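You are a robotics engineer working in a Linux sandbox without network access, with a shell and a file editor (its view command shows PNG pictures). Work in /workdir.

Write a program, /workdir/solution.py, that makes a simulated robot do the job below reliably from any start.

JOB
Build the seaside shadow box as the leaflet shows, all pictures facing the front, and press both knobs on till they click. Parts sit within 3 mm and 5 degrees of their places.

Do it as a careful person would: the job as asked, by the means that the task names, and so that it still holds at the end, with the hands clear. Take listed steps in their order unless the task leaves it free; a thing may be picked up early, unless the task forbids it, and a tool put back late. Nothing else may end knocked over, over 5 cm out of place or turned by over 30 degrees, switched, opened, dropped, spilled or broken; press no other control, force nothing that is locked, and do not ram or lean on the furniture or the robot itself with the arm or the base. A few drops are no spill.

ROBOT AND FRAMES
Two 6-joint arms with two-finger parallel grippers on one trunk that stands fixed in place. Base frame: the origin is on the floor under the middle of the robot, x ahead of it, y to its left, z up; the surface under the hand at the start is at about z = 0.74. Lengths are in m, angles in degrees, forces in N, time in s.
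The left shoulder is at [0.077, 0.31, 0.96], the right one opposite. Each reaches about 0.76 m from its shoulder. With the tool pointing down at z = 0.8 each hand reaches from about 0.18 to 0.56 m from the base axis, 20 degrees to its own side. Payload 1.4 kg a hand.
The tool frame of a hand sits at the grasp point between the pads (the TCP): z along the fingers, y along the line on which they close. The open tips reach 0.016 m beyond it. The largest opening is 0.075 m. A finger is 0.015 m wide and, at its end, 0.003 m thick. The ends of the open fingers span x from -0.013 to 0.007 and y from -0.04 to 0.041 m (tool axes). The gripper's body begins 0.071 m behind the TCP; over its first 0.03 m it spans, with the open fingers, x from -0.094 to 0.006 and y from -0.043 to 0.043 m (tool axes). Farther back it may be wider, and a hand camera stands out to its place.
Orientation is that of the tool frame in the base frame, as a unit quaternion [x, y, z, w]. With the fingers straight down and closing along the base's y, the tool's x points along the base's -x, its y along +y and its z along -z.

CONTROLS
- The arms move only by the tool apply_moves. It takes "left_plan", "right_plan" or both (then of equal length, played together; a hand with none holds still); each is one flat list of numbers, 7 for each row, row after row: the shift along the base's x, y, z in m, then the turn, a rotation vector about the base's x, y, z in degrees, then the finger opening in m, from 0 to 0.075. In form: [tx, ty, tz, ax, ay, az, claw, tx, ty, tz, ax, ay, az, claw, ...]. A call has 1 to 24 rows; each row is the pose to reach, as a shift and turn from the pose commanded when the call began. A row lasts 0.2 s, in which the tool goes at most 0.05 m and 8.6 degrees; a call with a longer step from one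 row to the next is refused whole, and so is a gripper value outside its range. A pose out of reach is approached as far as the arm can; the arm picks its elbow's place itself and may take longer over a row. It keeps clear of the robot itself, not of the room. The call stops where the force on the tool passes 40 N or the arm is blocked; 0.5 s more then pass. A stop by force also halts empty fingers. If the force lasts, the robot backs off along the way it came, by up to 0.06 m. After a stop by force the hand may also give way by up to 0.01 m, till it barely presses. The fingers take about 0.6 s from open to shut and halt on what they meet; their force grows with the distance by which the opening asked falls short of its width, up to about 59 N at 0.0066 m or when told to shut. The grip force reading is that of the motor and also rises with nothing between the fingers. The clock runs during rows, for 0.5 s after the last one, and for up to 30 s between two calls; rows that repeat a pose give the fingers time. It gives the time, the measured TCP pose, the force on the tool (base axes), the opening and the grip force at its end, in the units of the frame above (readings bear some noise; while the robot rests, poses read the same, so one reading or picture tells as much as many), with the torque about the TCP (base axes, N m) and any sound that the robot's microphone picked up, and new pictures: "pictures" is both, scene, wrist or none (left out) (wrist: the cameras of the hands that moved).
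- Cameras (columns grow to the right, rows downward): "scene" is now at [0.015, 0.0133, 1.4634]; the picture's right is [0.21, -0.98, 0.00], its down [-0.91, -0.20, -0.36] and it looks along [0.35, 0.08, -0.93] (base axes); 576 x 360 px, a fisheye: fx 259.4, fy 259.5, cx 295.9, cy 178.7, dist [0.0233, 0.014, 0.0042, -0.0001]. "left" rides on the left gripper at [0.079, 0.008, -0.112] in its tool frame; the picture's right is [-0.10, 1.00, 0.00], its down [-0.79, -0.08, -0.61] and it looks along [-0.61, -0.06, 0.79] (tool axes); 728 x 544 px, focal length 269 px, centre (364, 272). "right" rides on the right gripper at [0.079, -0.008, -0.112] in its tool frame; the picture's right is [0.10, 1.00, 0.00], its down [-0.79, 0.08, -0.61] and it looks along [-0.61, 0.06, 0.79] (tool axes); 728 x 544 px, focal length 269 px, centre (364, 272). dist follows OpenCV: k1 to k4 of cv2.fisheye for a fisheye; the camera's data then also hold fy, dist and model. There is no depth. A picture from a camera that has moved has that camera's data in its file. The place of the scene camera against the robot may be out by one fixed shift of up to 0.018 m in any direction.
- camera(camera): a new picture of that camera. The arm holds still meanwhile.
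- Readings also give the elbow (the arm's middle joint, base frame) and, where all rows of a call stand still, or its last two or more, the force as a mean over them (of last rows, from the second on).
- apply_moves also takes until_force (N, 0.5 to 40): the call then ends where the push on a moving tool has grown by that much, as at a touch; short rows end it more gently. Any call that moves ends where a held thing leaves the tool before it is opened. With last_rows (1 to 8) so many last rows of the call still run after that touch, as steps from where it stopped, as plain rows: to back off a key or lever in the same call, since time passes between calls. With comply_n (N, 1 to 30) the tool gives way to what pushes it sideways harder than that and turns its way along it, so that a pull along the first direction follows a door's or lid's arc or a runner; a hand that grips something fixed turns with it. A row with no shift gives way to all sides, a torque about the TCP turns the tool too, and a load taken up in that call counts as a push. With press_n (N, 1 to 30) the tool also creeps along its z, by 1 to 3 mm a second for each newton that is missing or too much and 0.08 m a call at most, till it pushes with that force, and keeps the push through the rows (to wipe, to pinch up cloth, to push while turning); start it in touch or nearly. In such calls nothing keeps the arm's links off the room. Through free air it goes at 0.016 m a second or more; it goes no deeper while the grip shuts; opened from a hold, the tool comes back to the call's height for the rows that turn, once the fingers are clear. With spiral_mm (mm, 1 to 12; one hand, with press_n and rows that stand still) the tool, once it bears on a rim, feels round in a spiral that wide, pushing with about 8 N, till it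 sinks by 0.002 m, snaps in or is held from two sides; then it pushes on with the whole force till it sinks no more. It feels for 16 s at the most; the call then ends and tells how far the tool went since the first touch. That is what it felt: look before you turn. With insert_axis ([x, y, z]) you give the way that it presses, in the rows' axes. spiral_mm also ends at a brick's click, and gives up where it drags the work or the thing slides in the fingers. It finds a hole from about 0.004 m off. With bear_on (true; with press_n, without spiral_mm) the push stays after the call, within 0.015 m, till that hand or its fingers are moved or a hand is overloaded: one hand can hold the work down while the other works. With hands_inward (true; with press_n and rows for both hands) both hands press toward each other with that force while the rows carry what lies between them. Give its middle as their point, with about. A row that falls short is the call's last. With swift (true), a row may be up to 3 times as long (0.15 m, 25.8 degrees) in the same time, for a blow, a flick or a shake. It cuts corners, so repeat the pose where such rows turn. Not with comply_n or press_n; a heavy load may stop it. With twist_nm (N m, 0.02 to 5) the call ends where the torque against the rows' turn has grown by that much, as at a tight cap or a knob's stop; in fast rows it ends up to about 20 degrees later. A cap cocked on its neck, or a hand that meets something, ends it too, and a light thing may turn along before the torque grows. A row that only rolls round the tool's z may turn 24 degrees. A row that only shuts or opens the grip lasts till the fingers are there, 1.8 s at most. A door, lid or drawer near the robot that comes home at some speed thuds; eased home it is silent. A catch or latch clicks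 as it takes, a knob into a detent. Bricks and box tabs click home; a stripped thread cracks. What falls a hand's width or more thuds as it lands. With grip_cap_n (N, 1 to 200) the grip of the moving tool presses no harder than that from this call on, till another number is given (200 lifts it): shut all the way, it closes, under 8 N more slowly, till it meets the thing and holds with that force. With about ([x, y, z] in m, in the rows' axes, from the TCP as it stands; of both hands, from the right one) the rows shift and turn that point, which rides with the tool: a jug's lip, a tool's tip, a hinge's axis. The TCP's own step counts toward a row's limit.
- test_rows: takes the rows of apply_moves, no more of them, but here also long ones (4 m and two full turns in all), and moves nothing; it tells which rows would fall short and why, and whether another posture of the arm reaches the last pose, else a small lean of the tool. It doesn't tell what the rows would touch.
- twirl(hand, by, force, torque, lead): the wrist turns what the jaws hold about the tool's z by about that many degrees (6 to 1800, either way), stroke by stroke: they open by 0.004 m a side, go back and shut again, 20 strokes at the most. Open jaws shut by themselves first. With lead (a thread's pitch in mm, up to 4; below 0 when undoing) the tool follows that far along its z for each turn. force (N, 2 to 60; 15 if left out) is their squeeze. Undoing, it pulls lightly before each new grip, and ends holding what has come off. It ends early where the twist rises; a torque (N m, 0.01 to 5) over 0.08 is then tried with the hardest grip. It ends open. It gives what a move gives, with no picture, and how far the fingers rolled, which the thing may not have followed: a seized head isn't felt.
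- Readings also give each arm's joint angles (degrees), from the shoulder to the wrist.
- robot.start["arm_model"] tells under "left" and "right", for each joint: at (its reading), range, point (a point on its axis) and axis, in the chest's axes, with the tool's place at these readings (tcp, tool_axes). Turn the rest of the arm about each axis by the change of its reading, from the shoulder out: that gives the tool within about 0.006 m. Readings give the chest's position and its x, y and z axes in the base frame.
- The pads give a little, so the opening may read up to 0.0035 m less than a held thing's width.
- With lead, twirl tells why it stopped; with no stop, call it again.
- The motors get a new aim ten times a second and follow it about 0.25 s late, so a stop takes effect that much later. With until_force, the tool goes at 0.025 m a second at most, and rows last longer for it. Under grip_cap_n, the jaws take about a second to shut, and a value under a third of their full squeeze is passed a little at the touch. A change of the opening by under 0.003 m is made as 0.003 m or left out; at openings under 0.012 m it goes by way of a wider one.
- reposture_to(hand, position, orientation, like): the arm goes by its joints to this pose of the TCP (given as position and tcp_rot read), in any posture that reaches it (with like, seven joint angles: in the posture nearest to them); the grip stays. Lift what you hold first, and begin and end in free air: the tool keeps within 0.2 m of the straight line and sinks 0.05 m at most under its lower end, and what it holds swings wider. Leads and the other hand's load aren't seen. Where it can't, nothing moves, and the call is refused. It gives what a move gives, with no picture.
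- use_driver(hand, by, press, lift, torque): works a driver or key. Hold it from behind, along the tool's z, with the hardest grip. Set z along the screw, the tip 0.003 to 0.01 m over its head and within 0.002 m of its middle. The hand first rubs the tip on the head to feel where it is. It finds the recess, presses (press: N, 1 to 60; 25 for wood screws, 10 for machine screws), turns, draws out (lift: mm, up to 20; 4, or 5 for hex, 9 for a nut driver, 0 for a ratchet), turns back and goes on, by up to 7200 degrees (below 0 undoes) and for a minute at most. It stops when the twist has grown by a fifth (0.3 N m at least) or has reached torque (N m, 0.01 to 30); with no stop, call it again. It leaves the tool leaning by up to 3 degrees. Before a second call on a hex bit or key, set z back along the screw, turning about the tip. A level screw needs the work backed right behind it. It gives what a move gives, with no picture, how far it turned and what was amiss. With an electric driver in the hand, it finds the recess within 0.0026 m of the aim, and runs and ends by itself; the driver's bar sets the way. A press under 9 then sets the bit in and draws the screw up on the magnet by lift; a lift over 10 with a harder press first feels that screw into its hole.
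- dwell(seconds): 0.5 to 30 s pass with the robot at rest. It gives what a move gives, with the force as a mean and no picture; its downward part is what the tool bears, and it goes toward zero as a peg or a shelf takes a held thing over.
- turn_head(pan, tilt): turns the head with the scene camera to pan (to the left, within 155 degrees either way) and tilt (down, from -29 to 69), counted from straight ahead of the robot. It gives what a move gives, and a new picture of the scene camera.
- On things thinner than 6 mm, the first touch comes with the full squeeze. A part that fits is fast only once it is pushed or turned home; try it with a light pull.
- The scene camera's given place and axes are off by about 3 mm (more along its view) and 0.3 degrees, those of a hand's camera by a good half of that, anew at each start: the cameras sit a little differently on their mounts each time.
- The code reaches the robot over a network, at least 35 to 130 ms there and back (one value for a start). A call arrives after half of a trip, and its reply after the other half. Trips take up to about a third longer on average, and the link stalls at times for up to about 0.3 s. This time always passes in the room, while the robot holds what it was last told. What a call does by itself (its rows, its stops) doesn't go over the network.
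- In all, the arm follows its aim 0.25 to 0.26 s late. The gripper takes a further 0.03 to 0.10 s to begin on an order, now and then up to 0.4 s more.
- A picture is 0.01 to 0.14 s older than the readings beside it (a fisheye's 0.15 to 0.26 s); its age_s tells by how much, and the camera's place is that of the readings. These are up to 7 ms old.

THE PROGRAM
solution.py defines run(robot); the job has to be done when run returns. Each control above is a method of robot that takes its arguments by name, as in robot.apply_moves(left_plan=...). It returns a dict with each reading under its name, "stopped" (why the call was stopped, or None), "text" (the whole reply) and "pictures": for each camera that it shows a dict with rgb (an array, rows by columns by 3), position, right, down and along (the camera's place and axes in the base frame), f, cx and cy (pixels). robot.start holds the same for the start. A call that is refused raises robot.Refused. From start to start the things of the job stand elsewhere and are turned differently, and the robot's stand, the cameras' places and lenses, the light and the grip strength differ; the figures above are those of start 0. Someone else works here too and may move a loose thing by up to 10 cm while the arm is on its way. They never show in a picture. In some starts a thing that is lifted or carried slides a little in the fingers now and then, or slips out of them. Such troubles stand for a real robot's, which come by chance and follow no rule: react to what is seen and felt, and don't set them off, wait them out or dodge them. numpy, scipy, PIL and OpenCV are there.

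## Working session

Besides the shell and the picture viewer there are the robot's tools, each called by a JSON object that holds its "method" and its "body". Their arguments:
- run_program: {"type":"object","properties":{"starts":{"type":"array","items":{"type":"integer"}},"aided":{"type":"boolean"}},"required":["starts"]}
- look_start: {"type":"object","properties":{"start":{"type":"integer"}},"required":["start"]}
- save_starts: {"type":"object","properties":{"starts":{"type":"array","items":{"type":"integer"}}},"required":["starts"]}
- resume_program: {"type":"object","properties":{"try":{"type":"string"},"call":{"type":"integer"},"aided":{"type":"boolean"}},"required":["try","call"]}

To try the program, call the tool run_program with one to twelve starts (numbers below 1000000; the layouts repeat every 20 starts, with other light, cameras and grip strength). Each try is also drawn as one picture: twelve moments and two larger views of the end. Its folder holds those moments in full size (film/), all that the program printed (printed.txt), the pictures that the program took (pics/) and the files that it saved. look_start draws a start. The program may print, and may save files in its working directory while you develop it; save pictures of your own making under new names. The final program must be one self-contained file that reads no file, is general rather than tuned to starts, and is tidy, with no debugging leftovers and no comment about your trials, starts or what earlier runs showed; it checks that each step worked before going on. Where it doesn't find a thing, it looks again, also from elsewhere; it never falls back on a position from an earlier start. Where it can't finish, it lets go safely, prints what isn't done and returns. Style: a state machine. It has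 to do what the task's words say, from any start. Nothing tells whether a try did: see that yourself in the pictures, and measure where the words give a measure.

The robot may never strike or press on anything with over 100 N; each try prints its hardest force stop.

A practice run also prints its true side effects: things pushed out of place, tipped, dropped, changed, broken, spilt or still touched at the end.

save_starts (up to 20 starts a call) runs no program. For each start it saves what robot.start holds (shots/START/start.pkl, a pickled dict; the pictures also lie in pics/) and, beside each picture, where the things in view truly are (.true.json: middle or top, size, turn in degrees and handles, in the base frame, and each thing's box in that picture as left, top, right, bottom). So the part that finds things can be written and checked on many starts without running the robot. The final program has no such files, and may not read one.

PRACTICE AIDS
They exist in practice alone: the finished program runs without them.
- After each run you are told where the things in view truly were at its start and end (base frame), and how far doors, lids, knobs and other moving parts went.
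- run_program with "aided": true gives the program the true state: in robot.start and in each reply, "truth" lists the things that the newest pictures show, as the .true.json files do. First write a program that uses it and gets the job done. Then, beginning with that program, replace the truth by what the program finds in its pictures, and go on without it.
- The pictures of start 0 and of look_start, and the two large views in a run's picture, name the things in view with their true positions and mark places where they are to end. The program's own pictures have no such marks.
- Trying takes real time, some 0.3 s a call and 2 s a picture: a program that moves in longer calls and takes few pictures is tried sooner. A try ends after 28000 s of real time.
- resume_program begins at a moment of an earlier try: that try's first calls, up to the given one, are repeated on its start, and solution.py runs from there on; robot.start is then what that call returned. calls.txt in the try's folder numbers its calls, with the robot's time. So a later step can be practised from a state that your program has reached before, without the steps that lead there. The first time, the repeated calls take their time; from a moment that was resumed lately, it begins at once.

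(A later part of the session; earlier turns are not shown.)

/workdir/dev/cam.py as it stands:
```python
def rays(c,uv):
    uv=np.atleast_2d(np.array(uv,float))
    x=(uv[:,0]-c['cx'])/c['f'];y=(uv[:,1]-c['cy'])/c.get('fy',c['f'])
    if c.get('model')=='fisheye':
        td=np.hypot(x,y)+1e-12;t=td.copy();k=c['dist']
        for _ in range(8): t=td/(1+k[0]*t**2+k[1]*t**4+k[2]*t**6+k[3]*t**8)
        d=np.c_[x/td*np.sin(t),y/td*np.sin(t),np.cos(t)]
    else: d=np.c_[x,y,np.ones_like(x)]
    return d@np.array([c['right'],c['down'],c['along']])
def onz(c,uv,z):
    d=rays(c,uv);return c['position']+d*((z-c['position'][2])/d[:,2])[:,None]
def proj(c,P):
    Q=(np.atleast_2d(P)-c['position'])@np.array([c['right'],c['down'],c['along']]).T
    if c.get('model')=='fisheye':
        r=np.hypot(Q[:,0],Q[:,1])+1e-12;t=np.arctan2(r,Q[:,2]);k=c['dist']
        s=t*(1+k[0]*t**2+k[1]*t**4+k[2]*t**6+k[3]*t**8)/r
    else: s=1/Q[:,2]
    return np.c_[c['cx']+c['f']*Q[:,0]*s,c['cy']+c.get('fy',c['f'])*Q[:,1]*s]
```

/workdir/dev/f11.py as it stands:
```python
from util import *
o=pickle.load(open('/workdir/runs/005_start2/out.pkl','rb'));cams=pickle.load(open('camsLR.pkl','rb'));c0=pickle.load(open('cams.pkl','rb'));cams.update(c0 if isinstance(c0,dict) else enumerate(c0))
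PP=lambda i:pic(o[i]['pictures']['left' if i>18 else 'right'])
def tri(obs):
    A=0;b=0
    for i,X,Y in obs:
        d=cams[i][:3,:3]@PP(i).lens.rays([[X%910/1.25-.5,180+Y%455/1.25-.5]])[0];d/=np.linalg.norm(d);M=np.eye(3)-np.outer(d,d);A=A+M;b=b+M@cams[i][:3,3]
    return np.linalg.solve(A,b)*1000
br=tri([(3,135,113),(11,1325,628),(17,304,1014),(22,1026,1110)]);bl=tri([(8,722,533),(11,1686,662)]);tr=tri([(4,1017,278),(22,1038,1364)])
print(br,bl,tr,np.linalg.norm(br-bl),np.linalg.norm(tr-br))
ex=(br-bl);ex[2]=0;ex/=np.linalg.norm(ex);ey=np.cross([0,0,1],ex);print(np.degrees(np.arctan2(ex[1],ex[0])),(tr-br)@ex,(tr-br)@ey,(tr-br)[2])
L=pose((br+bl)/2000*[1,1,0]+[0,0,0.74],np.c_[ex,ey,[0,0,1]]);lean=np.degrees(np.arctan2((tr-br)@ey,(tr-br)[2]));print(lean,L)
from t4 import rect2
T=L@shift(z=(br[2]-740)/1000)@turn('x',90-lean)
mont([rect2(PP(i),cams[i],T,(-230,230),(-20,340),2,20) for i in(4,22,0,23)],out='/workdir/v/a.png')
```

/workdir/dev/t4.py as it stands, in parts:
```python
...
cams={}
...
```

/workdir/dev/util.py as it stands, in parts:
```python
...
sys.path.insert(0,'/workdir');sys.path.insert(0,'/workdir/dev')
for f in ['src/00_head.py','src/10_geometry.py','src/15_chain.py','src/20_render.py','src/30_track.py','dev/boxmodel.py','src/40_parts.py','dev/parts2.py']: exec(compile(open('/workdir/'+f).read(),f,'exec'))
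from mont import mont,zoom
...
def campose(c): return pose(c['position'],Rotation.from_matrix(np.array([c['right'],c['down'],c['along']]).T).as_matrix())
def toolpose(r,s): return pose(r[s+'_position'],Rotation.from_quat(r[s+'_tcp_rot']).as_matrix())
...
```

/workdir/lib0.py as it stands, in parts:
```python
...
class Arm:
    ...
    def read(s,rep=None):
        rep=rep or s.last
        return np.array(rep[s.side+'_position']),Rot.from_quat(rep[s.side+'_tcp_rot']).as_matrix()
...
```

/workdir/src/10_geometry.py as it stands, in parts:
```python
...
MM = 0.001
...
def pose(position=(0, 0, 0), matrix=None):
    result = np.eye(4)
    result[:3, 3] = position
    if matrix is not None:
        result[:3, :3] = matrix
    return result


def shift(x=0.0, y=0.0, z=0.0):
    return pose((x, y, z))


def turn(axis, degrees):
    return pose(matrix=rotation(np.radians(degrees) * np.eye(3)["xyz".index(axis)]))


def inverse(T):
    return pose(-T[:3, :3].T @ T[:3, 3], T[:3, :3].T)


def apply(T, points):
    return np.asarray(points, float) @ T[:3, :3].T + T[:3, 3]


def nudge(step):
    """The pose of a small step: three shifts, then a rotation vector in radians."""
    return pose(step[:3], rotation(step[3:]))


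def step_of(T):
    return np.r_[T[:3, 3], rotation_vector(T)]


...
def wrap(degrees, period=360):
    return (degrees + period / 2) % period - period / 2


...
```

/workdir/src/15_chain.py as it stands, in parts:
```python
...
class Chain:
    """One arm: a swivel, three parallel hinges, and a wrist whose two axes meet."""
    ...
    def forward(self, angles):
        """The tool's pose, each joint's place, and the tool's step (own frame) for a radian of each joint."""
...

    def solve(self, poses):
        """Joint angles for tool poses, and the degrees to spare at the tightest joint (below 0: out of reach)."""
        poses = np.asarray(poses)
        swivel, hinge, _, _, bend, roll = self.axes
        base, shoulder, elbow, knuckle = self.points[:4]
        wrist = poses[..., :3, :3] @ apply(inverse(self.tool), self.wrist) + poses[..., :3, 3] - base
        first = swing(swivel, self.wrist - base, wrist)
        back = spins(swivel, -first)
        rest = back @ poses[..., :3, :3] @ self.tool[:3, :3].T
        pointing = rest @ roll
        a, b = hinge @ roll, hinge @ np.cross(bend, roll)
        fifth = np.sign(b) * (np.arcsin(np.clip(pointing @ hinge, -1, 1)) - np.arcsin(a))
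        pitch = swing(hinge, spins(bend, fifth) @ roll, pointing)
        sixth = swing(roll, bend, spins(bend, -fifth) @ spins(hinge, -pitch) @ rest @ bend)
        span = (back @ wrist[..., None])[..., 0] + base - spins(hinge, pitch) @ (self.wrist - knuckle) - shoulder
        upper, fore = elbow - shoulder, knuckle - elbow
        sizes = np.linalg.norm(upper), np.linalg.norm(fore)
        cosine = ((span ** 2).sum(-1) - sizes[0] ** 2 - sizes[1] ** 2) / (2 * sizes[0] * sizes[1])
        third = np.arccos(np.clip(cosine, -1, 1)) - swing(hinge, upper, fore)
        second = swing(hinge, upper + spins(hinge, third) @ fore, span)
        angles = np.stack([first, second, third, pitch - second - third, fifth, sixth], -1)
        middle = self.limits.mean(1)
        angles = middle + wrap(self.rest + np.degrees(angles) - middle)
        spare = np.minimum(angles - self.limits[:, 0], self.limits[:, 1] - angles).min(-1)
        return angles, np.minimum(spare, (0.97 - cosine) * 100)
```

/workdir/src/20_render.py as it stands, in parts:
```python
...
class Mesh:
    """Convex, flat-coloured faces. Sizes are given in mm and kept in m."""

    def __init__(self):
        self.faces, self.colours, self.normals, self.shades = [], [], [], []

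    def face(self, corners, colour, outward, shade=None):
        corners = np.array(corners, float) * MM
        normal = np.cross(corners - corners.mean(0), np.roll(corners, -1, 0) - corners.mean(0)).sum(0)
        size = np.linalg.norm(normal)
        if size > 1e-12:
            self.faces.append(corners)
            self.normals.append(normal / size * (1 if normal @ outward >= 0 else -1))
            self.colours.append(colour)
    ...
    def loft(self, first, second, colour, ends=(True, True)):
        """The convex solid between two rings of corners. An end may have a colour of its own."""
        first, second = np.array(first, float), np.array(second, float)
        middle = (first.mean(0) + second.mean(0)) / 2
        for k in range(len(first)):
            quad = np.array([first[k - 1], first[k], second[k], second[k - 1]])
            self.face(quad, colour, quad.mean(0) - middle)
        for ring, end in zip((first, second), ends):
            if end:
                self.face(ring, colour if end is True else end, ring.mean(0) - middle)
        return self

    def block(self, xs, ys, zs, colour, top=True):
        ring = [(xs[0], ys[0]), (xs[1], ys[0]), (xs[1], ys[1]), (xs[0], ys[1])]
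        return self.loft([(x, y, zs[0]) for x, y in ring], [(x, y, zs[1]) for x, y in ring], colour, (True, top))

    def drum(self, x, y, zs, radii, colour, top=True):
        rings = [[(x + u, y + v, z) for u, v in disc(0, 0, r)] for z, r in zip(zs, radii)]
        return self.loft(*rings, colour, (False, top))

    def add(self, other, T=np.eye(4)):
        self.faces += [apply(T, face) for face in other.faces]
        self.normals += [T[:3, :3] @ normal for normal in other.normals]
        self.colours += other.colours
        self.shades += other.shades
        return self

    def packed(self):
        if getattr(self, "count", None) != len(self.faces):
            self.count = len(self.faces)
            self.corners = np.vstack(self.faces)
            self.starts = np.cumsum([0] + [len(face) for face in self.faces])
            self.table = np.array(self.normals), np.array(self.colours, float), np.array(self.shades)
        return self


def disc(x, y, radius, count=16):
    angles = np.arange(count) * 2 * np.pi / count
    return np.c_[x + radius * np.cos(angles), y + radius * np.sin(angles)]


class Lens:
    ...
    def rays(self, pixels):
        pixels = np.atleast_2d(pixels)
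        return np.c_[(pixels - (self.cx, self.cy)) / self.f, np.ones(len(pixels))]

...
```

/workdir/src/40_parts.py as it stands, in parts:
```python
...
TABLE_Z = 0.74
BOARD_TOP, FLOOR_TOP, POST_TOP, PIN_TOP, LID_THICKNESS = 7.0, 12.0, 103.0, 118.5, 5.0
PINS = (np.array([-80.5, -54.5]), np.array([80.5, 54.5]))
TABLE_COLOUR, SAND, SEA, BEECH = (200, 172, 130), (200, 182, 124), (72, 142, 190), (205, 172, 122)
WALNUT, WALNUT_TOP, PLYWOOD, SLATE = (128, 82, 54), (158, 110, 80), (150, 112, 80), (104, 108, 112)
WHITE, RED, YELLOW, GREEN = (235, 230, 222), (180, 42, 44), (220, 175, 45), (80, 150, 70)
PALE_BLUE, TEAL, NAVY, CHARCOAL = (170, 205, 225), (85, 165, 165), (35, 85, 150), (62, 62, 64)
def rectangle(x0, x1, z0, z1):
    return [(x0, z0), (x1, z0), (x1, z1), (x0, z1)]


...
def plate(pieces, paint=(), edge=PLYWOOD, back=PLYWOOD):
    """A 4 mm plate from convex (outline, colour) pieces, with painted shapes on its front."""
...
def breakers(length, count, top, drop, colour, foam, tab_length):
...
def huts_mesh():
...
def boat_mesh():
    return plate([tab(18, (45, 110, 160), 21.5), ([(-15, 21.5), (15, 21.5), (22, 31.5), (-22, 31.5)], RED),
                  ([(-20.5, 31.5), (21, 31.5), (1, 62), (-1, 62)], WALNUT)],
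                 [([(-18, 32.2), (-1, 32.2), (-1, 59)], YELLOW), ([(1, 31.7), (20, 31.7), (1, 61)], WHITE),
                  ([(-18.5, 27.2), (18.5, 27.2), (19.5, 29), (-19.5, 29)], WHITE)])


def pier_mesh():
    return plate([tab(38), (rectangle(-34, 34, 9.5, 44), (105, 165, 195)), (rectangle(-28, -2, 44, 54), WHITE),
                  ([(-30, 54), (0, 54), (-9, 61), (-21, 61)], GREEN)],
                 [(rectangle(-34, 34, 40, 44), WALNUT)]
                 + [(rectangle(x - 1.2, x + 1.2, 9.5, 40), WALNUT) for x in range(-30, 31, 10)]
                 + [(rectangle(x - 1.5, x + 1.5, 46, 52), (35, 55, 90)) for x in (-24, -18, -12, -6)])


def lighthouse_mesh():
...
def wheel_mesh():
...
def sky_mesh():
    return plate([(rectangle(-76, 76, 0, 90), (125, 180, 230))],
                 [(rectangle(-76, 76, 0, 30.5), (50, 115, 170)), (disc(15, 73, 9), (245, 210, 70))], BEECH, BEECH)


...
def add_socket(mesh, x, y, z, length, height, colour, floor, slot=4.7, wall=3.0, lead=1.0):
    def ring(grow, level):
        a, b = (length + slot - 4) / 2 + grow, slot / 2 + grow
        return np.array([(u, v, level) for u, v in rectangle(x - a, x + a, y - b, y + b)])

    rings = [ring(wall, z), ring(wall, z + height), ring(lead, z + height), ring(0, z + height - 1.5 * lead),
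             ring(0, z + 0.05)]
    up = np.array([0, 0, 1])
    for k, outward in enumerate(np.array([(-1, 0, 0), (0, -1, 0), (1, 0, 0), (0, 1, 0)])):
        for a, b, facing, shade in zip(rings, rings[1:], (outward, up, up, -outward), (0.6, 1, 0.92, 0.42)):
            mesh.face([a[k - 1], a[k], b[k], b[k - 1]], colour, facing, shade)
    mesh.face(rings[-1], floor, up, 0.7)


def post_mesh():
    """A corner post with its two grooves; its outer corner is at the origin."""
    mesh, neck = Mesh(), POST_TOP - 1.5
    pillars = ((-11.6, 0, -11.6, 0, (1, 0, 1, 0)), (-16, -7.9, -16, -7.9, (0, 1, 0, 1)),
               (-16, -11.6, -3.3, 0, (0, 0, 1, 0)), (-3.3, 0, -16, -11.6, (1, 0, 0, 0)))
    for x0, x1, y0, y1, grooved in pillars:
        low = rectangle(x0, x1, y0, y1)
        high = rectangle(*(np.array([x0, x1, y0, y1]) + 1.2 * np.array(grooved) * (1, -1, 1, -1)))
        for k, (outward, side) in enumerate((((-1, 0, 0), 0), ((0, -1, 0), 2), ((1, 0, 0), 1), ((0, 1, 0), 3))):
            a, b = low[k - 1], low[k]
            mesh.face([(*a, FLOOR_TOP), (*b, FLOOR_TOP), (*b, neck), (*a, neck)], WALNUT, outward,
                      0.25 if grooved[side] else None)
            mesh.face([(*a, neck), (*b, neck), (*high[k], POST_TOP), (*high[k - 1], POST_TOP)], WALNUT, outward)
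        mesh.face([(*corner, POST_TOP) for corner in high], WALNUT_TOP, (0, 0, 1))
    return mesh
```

View /workdir/v/a.png

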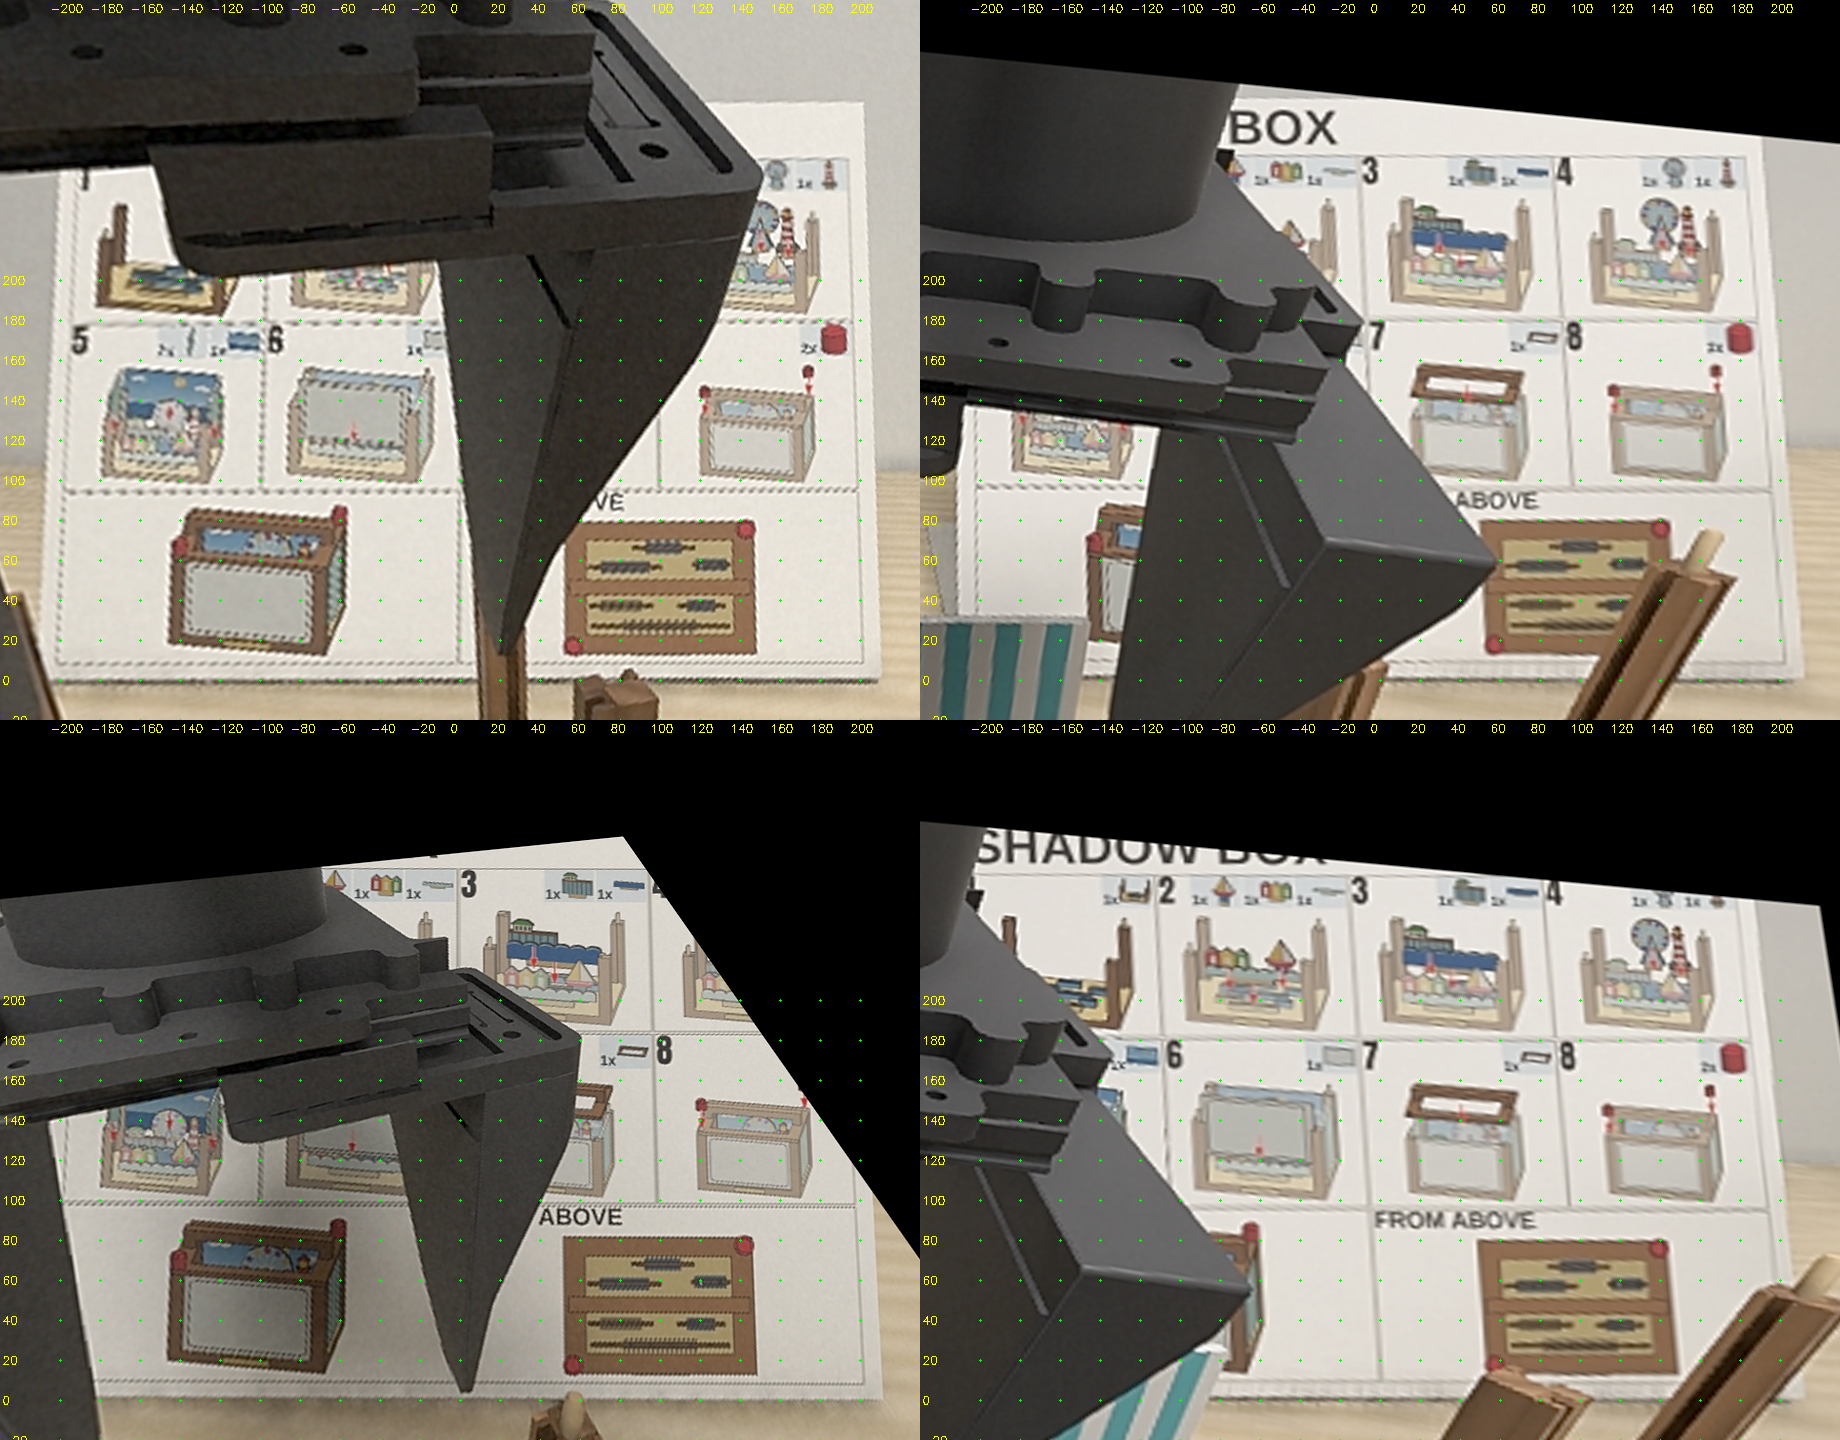

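```bash
cd /workdir/dev && sed -i '/^from t4/,$d' f11.py && cat >> f11.py <<'EOF'
d=cams[4][:3,:3]@PP(4).lens.rays([[1017%910/1.25-.5,180+278/1.25-.5]])[0]
Li=inverse(L);p=apply(Li,cams[4][:3,3]);d=Li[:3,:3]@d;q=(p+d*(0.21-p[0])/d[0])*1000;print(q,np.hypot(q[1],q[2]-4),np.degrees(np.arctan2(q[1],q[2]-4)))
d=cams[17][:3,:3]@PP(17).lens.rays([[58/1.25-.5,180+996%455/1.25-.5]])[0];p=cams[17][:3,3];print(apply(Li,p+d*(0.744-p[2])/d[2])*1000)
EOF
python3 f11.py
```

```text
[ 540.99 -318.89  740.41] [524.59 101.56 740.87] [ 664.26 -303.05  990.77] 420.77041675540687 279.5033146074136
-87.76577591774083 -11.020043864208652 123.78672711243478 250.3547636865601
26.30987552324671 [[ 0.04  1.    0.    0.53]
 [-1.    0.04  0.   -0.11]
 [ 0.   -0.    1.    0.74]
 [ 0.    0.    0.    1.  ]]
[210.   153.31 261.54] 299.7233074163229 30.764914313359867
[212.33 184.91   4.  ]
```

```bash
cd /workdir/dev && cat > f12.py <<'EOF'
from util import *
from scipy.optimize import least_squares
o=pickle.load(open('/workdir/runs/005_start2/out.pkl','rb'));cams=pickle.load(open('camsLR.pkl','rb'));c0=pickle.load(open('cams.pkl','rb'));cams.update(c0 if isinstance(c0,dict) else enumerate(c0))
cams.update(zip(range(11,19),pickle.load(open('panelpar.pkl','rb'))[1]))
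st=pickle.load(open('/workdir/shots/2/start.pkl','rb'))
K=np.array([80,80,80,11,10,10.])
for s,idx in(('right',[i for i in range(19) if i not in(14,15)]),('left',range(19,28))):
    c=Chain(st,s);D=[]
    for i in idx:
        T=toolpose(o[i],s);m=inverse(T)@campose(o[i]['pictures'][s]);q=c.solve(T)[0];Tq,pl,J=c.forward(q)
        D.append((q,cams[i]@inverse(m),J.T@np.r_[Tq[:3,:3].T@[0,0,-1],np.cross([-0.044,0,-0.11],Tq[:3,:3].T@[0,0,-1])]))
    for sag in(0,1):
        def res(x):
            G=shift(x[12]*MM,x[13]*MM,x[18]*MM)@turn('z',x[14])
            r=[step_of(inverse(c.forward(q+x[:6]+sag*g*np.r_[0,x[15:18],x[17],0])[0]@nudge(x[6:12]*np.r_[[MM]*3,[np.pi/180]*3]))@G@T)*np.r_[[1000]*3,[57.3*3]*3] for q,T,g in D]
            return np.r_[np.ravel(r),x[:6]/4,x[6:9]/2,x[9:12]/0.3,x[12:14]/1,x[14]/0.3,x[15:18]/20,x[18]/0.5]
        f=least_squares(res,np.zeros(19));print(s,sag,f.x);r=f.fun[:6*len(D)].reshape(-1,6)/[1,1,1,3,3,3];print(' rms',r.std(0))
    print(r)
exec(open('cam.py').read());c=pickle.load(open('/workdir/shots/0/start.pkl','rb'))['pictures']['scene'];print({k:v for k,v in c.items() if k!='rgb'})
for z in(0.82,0.85):print(onz(c,[(140,208),(300,222),(465,262),(128,268),(462,338)],z)*1000)
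EOF
python3 f12.py
```

```text
right 0 [ 0.31 -0.04  0.56 -0.03  2.43 -1.5  -0.12  0.01  2.28  0.13  0.05 -0.01 -0.41 -2.15 -0.4   0.    0.    0.    0.02]
 rms [0.72 0.79 0.51 0.29 0.36 0.17]
right 1 [ 0.24 -0.92  0.57  0.13  2.44 -1.51 -0.22  0.1   3.5   0.11  0.04 -0.01 -0.48 -2.37 -0.45  1.73  0.13  5.46  0.05]
 rms [0.67 0.71 0.4  0.27 0.34 0.17]
[[-0.3  -0.94 -0.07  0.06 -0.08  0.14]
 [-0.06 -1.27 -0.42  0.06  0.05  0.06]
 [-0.39 -1.08  0.14  0.24  0.06  0.13]
 [-0.49 -0.17  0.5   0.26  0.19 -0.35]
 [-1.    0.07 -0.05  0.38  0.38 -0.18]
 [ 0.54 -0.49 -0.22  0.3   0.48  0.21]
 [-0.53  0.28 -0.2   0.11  0.66 -0.08]
 [-0.28  0.8   0.46  0.23 -0.04 -0.23]
 [ 1.07  0.74  0.44  0.15 -0.2  -0.08]
 [ 1.26 -0.43  1.01 -0.27 -0.32 -0.15]
 [-0.92  0.58 -0.55 -0.08 -0.2   0.14]
 [ 0.48  0.92 -0.51 -0.29 -0.2  -0.02]
 [-0.22  1.27 -0.2  -0.31 -0.2  -0.03]
 [ 0.39 -0.05  0.16 -0.02 -0.14  0.26]
 [ 0.53 -0.48  0.05 -0.6  -0.34  0.26]
 [-0.84  0.48  0.36  0.27 -0.61 -0.02]
 [ 0.7  -0.19 -0.03 -0.35  0.55 -0.06]]
left 0 [ 0.19 -0.01 -0.11  1.81  2.64 -4.17  2.18 -0.18 -1.04 -0.15  0.26  0.03 -1.43  2.67  0.93  0.    0.    0.    0.03]
 rms [0.81 1.09 0.75 0.23 0.09 0.17]
left 1 [ 0.27  0.54 -0.68  1.86  2.65 -4.15  2.1  -0.09 -0.84 -0.13  0.23  0.02 -1.29  2.61  0.85 -1.38  1.54  2.54 -0.02]
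 rms [0.79 1.13 0.71 0.22 0.11 0.16]
[[-0.93  0.07 -0.48  0.02 -0.02 -0.17]
 [ 0.42 -2.31  0.06  0.11 -0.17  0.1 ]
 [-1.01  0.93  1.4  -0.45 -0.04  0.04]
 [ 0.06 -0.42  0.22 -0.33  0.    0.24]
 [ 0.73 -1.54 -0.26 -0.02 -0.02  0.03]
 [-0.73  1.16 -0.31 -0.06  0.1  -0.2 ]
 [ 0.88  0.84  0.85  0.16  0.26 -0.2 ]
 [ 1.3   0.7  -0.87  0.26  0.09  0.22]
 [-0.19  0.54 -0.82  0.15  0.08 -0.02]]
{'position': array([0.01, 0.01, 1.46]), 'right': array([ 0.21, -0.98,  0.  ]), 'down': array([-0.91, -0.2 , -0.36]), 'along': array([ 0.35,  0.08, -0.93]), 'f': 259.4, 'cx': 295.9, 'cy': 178.7, 'fy': 259.5, 'dist': array([ 0.02,  0.01,  0.  , -0.  ]), 'model': 'fisheye', 'age_s': 0.152}
[[  76.43  484.18  820.  ]
 [ 147.29   31.5   820.  ]
 [ 117.22 -443.44  820.  ]
 [ -96.04  461.74  820.  ]
 [ -92.22 -463.96  820.  ]]
[[  73.57  462.23  850.  ]
 [ 141.12   30.65  850.  ]
 [ 112.45 -422.14  850.  ]
 [ -90.86  440.83  850.  ]
 [ -87.22 -441.71  850.  ]]
```

```bash
cd /workdir && python3 - <<'EOF'
import pickle
c=pickle.load(open('shots/0/start.pkl','rb'))['pictures']['left'];print({k:(v.tolist() if hasattr(v,'tolist') else v) for k,v in c.items() if k!='rgb'})
p='src/20_render.py';s=open(p).read()
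s=s.replace('''    """Convex, flat-coloured faces. Sizes are given in mm and kept in m."""

    def __init__(self):
        self.faces, self.colours, self.normals, self.shades = [], [], [], []
''','''    """Convex, flat-coloured faces, and the boxes that bound them. Sizes are given in mm and kept in m."""

    def __init__(self):
        self.faces, self.colours, self.normals, self.shades, self.solids = [], [], [], [], []

    def fill(self, corners):
        low, high = np.min(corners, 0) * MM, np.max(corners, 0) * MM
        self.solids.append((shift(*(low + high) / 2), (high - low) / 2))
        return self
''')
s=s.replace('''                self.face(ring, colour if end is True else end, ring.mean(0) - middle)
        return self
''','''                self.face(ring, colour if end is True else end, ring.mean(0) - middle)
        return self.fill(np.vstack([first, second]))
''')
s=s.replace('''        self.shades += other.shades
        return self
''','''        self.shades += other.shades
        self.solids += [(T @ middle, half) for middle, half in other.solids]
        return self

    def skin(self, spacing=0.016):
        """Points on the outsides of the bounding boxes."""
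        points = []
        for middle, half in self.solids:
            grid = np.stack(np.meshgrid(*(np.linspace(-h, h, 2 + int(2 * h / spacing)) for h in half)), -1)
            points.append(apply(middle, grid[(np.abs(grid) > half - 1e-9).sum(-1) >= 2]))
        return np.vstack(points)
''')
open(p,'w').write(s)
p='src/40_parts.py';s=open(p).read()
s=s.replace("BOARD_TOP, FLOOR_TOP, POST_TOP, PIN_TOP, LID_THICKNESS = 7.0, 12.0, 103.0, 118.5, 5.0","BOARD_TOP, FLOOR_TOP, POST_TOP, PIN_TOP, LID_THICKNESS, SOCKET_DEPTH = 7.0, 12.0, 103.0, 118.5, 5.8, 8.6")
s=s.replace("([(-20.5, 31.5), (21, 31.5), (1, 62), (-1, 62)], WALNUT)],","([(-20.5, 31.5), (21, 31.5), (11, 47), (-10.6, 47)], WALNUT),\n                  ([(-10.6, 47), (11, 47), (1, 62), (-1, 62)], WALNUT)],")
s=s.replace("    mesh.face(rings[-1], floor, up, 0.7)\n","    mesh.face(rings[-1], floor, up, 0.7).fill(np.vstack(rings))\n")
s=s.replace("""        mesh.face([(*corner, POST_TOP) for corner in high], WALNUT_TOP, (0, 0, 1))
    return mesh
""","""        mesh.face([(*corner, POST_TOP) for corner in high], WALNUT_TOP, (0, 0, 1))
    return mesh.fill([(-16, -16, FLOOR_TOP), (0, 0, POST_TOP)])
""")
s=s.replace('''[(rectangle(-76, 76, 0, 30.5), (50, 115, 170)), (disc(15, 73, 9), (245, 210, 70))], BEECH, BEECH)''','''[(rectangle(-76, 76, 0, 30.5), (50, 115, 170)), (disc(15, 73, 9), (245, 210, 70))], BEECH, BEECH)''')
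s=s.rstrip()+'''


# For each cutout: its mesh, the length of its tab, its holder on the board, its socket in the box,
# the height to which the fingertips reach down, and how far off its middle they may pinch.
CUTOUTS = {
    "surf": (breakers(128, 7, 25, 4.5, (165, 205, 200), WHITE, 60), 60, (-62, -105), (0, -36), 12, 36),
    "beach huts": (huts_mesh(), 30, (85, -105), (-36, -17), 24, 12),
    "boat": (boat_mesh(), 18, (85, -50), (38, -17), 34, 0),
    "wave": (breakers(132, 6, 36, 4.5, NAVY, (130, 170, 215), 76), 76, (-62, -50), (0, 1), 19, 36),
    "pier": (pier_mesh(), 38, (-75, 10), (-32, 19), 34, 12),
    "lighthouse": (lighthouse_mesh(), 22, (95, 10), (48, 21), 58, 0),
    "big wheel": (wheel_mesh(), 26, (15, 10), (4, 37), 64, 0),
}
SIDE_HOLDERS, SKY_HOLDER, PANE_HOLDER, RAILS = ((66, 85), (-66, 85)), (-30, 115), (-30, 60), (-108, 48)
HOLDER_DEPTH = 12.0


def box_mesh():
    mesh, post = Mesh().block((-88, 88), (-62, 62), (0, FLOOR_TOP), WALNUT, SAND), post_mesh()
    mesh.face([(x, -62.1, z) for x, z in rectangle(-28, 28, 1, 11)], (190, 145, 50), (0, -1, 0))
    for x, y in rectangle(-1, 1, -1, 1):
        mesh.add(post, pose((88 * x * MM, 62 * y * MM, 0), np.diag([x, y, 1.0])))
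    for x, y in PINS:
        mesh.drum(x, y, (POST_TOP, PIN_TOP - 2), (3, 3), BEECH, False).drum(x, y, (PIN_TOP - 2, PIN_TOP), (3, 1.8), BEECH)
    for name, (_, length, _, (x, y), _, _) in CUTOUTS.items():
        add_socket(mesh, x, y, FLOOR_TOP, length, SOCKET_DEPTH,
                   (205, 185, 130) if name in ("surf", "beach huts") else SEA, (120, 105, 80))
    return mesh


def board_mesh(holders, rails=()):
    mesh = Mesh().block((-140, 140), (-140, 140), (0, BOARD_TOP), CHARCOAL, SLATE)
    for (x, y), length, depth in holders:
        add_socket(mesh, x, y, BOARD_TOP, length, depth, BEECH, CHARCOAL)
    for x in rails:
        mesh.block((x - 4, x + 4), (-100, -20), (BOARD_TOP, 15.5), BEECH)
    return mesh


def lid_mesh():
    mesh, top = Mesh(), LID_THICKNESS
    for s in (-1, 1):
        mesh.block((-88, 88), (44 * s, 62 * s), (0, top), WALNUT, WALNUT_TOP)
        mesh.block((68 * s, 88 * s), (-44, 44), (0, top), WALNUT, WALNUT_TOP)
        mesh.block((70 * s, 83.3 * s), (-7, 7), (top, 17), WALNUT)
    for x, y in PINS:
        mesh.face([(*corner, top + 0.05) for corner in disc(x, y, 3.5)], (50, 34, 24), (0, 0, 1))
    return mesh.block((-83, 83), (-7, 7), (17, 27.3), WALNUT, WALNUT_TOP)


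def knob_mesh():
    return Mesh().drum(0, 0, (0, 14.3), (9.1, 9.1), RED, False).drum(0, 0, (14.3, 17), (9.1, 6.6), (195, 52, 54))


def leaflet_mesh():
    """The leaflet on its easel, with its title and pictures as plain patches."""
    patches = [(rectangle(-182, -20, 272, 284), (130, 128, 126)), (rectangle(-143, -58, 18, 80), (140, 112, 95)),
               (rectangle(52, 148, 14, 80), (155, 118, 70))]
    patches += [(rectangle(x - 29, x + 29, z, z + 46), (178, 170, 160)) for x in (-150, -50, 50, 150) for z in (102, 186)]
    sheet = plate([(rectangle(-210, 210, 0, 297), WHITE)], patches, WHITE, WHITE)
    return Mesh().add(sheet, turn("x", -30) @ shift(y=2 * MM)).block((-210, 210), (6, 185), (0, 4), WHITE)


# ---------------------------------------------------------------------------
# The hand, in the tool frame (mm)
# ---------------------------------------------------------------------------
FINGER_TIP = 16 * MM
# Up the finger: height, far edge, thickness.
FINGER_PROFILE = np.array([(15.7, -3.8, 2.8), (9.2, -12, 3.9), (-0.8, -21.6, 5.5), (-12.8, -30.8, 7.9),
                           (-25.8, -43.8, 13.3), (-38.8, -53, 18.6), (-50.8, -64, 23.5), (-61, -82, 26)])
MIRROR = pose(matrix=np.diag([1.0, -1.0, 1.0]))
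DOWN = pose(matrix=np.diag([-1.0, 1.0, -1.0]))


def finger_rings(heights):
    rings = []
    for z in heights:
        far, thick = (np.interp(-z, -FINGER_PROFILE[:, 0], FINGER_PROFILE[:, k]) for k in (1, 2))
        inner = (15.7 - z) * 0.038
        rings.append([(far, inner, z), (6.6, inner, z), (6.6, thick, z), (far, 0.2 * inner + 0.8 * thick, z)])
    return np.array(rings)


def finger_mesh():
    mesh, rings = Mesh(), finger_rings(FINGER_PROFILE[:, 0])
    for lower, upper in zip(rings, rings[1:]):
        mesh.loft(lower, upper, (50, 50, 52))
    mesh.shades = [1.0] * len(mesh.shades)
    return mesh


FINGER = finger_mesh()
CARRIAGE = Mesh().block((-94, 8), (-28, 29), (-72, -53), CHARCOAL)
PALM = (Mesh().block((-94, 7), (-50, 50), (-100, -62), CHARCOAL).drum(-44, 0, (-200, -100), (34, 34), CHARCOAL)
        .block((69, 89), (-16, 16), (-140, -124), CHARCOAL))


def hand_items(T, width):
    jaws = T @ shift(y=width / 2), T @ MIRROR @ shift(y=width / 2)
    return [(mesh, jaw) for mesh in (FINGER, CARRIAGE) for jaw in jaws] + [(PALM, T)]


def hand_probes(width):
    """Balls (x, y, z, radius in m) that outline the hand with its camera."""
    rings = finger_rings(np.arange(15.7, -62, -7.0))
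    outer = np.vstack([rings[:, 2] + share * (rings[:, 3] - rings[:, 2]) for share in (0, 0.33, 0.67, 1)])
    outer[:, 1] += width / 2 / MM
    fingers = np.c_[np.vstack([outer, outer * (1, -1, 1)]), np.zeros(2 * len(outer))]
    body = [(x, y, -78, 12) for x in np.linspace(-82, -5, 6) for y in np.linspace(-36, 36, 5)]
    wrist = [(-44, 0, -115, 40), (-44, 0, -165, 45), (20, 0, -122, 8), (45, 0, -120, 8), (82, 0, -117, 22)]
    return np.vstack([fingers, body, wrist]) * MM


'''
open(p,'w').write(s)
p='src/15_chain.py';s=open(p).read()
s=s.replace('''    def solve(self, poses):
        """Joint angles for tool poses, and the degrees to spare at the tightest joint (below 0: out of reach)."""''','''    def solve(self, poses, offsets=0.0):
        """Joint angles (less offsets) for tool poses, and the degrees to spare (below 0: out of reach)."""''')
s=s.replace("wrap(self.rest + np.degrees(angles) - middle)","wrap(self.rest + np.degrees(angles) - offsets - middle)")
open(p,'w').write(s)
EOF
```

```text
{'position': [0.1894, 0.4578, 1.1268], 'right': [0.0972, 0.9952, 0.0117], 'down': [0.7862, -0.084, 0.6122], 'along': [0.6103, -0.0503, -0.7906], 'f': 269.3, 'cx': 364.0, 'cy': 272.0, 'age_s': 0.022}
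```

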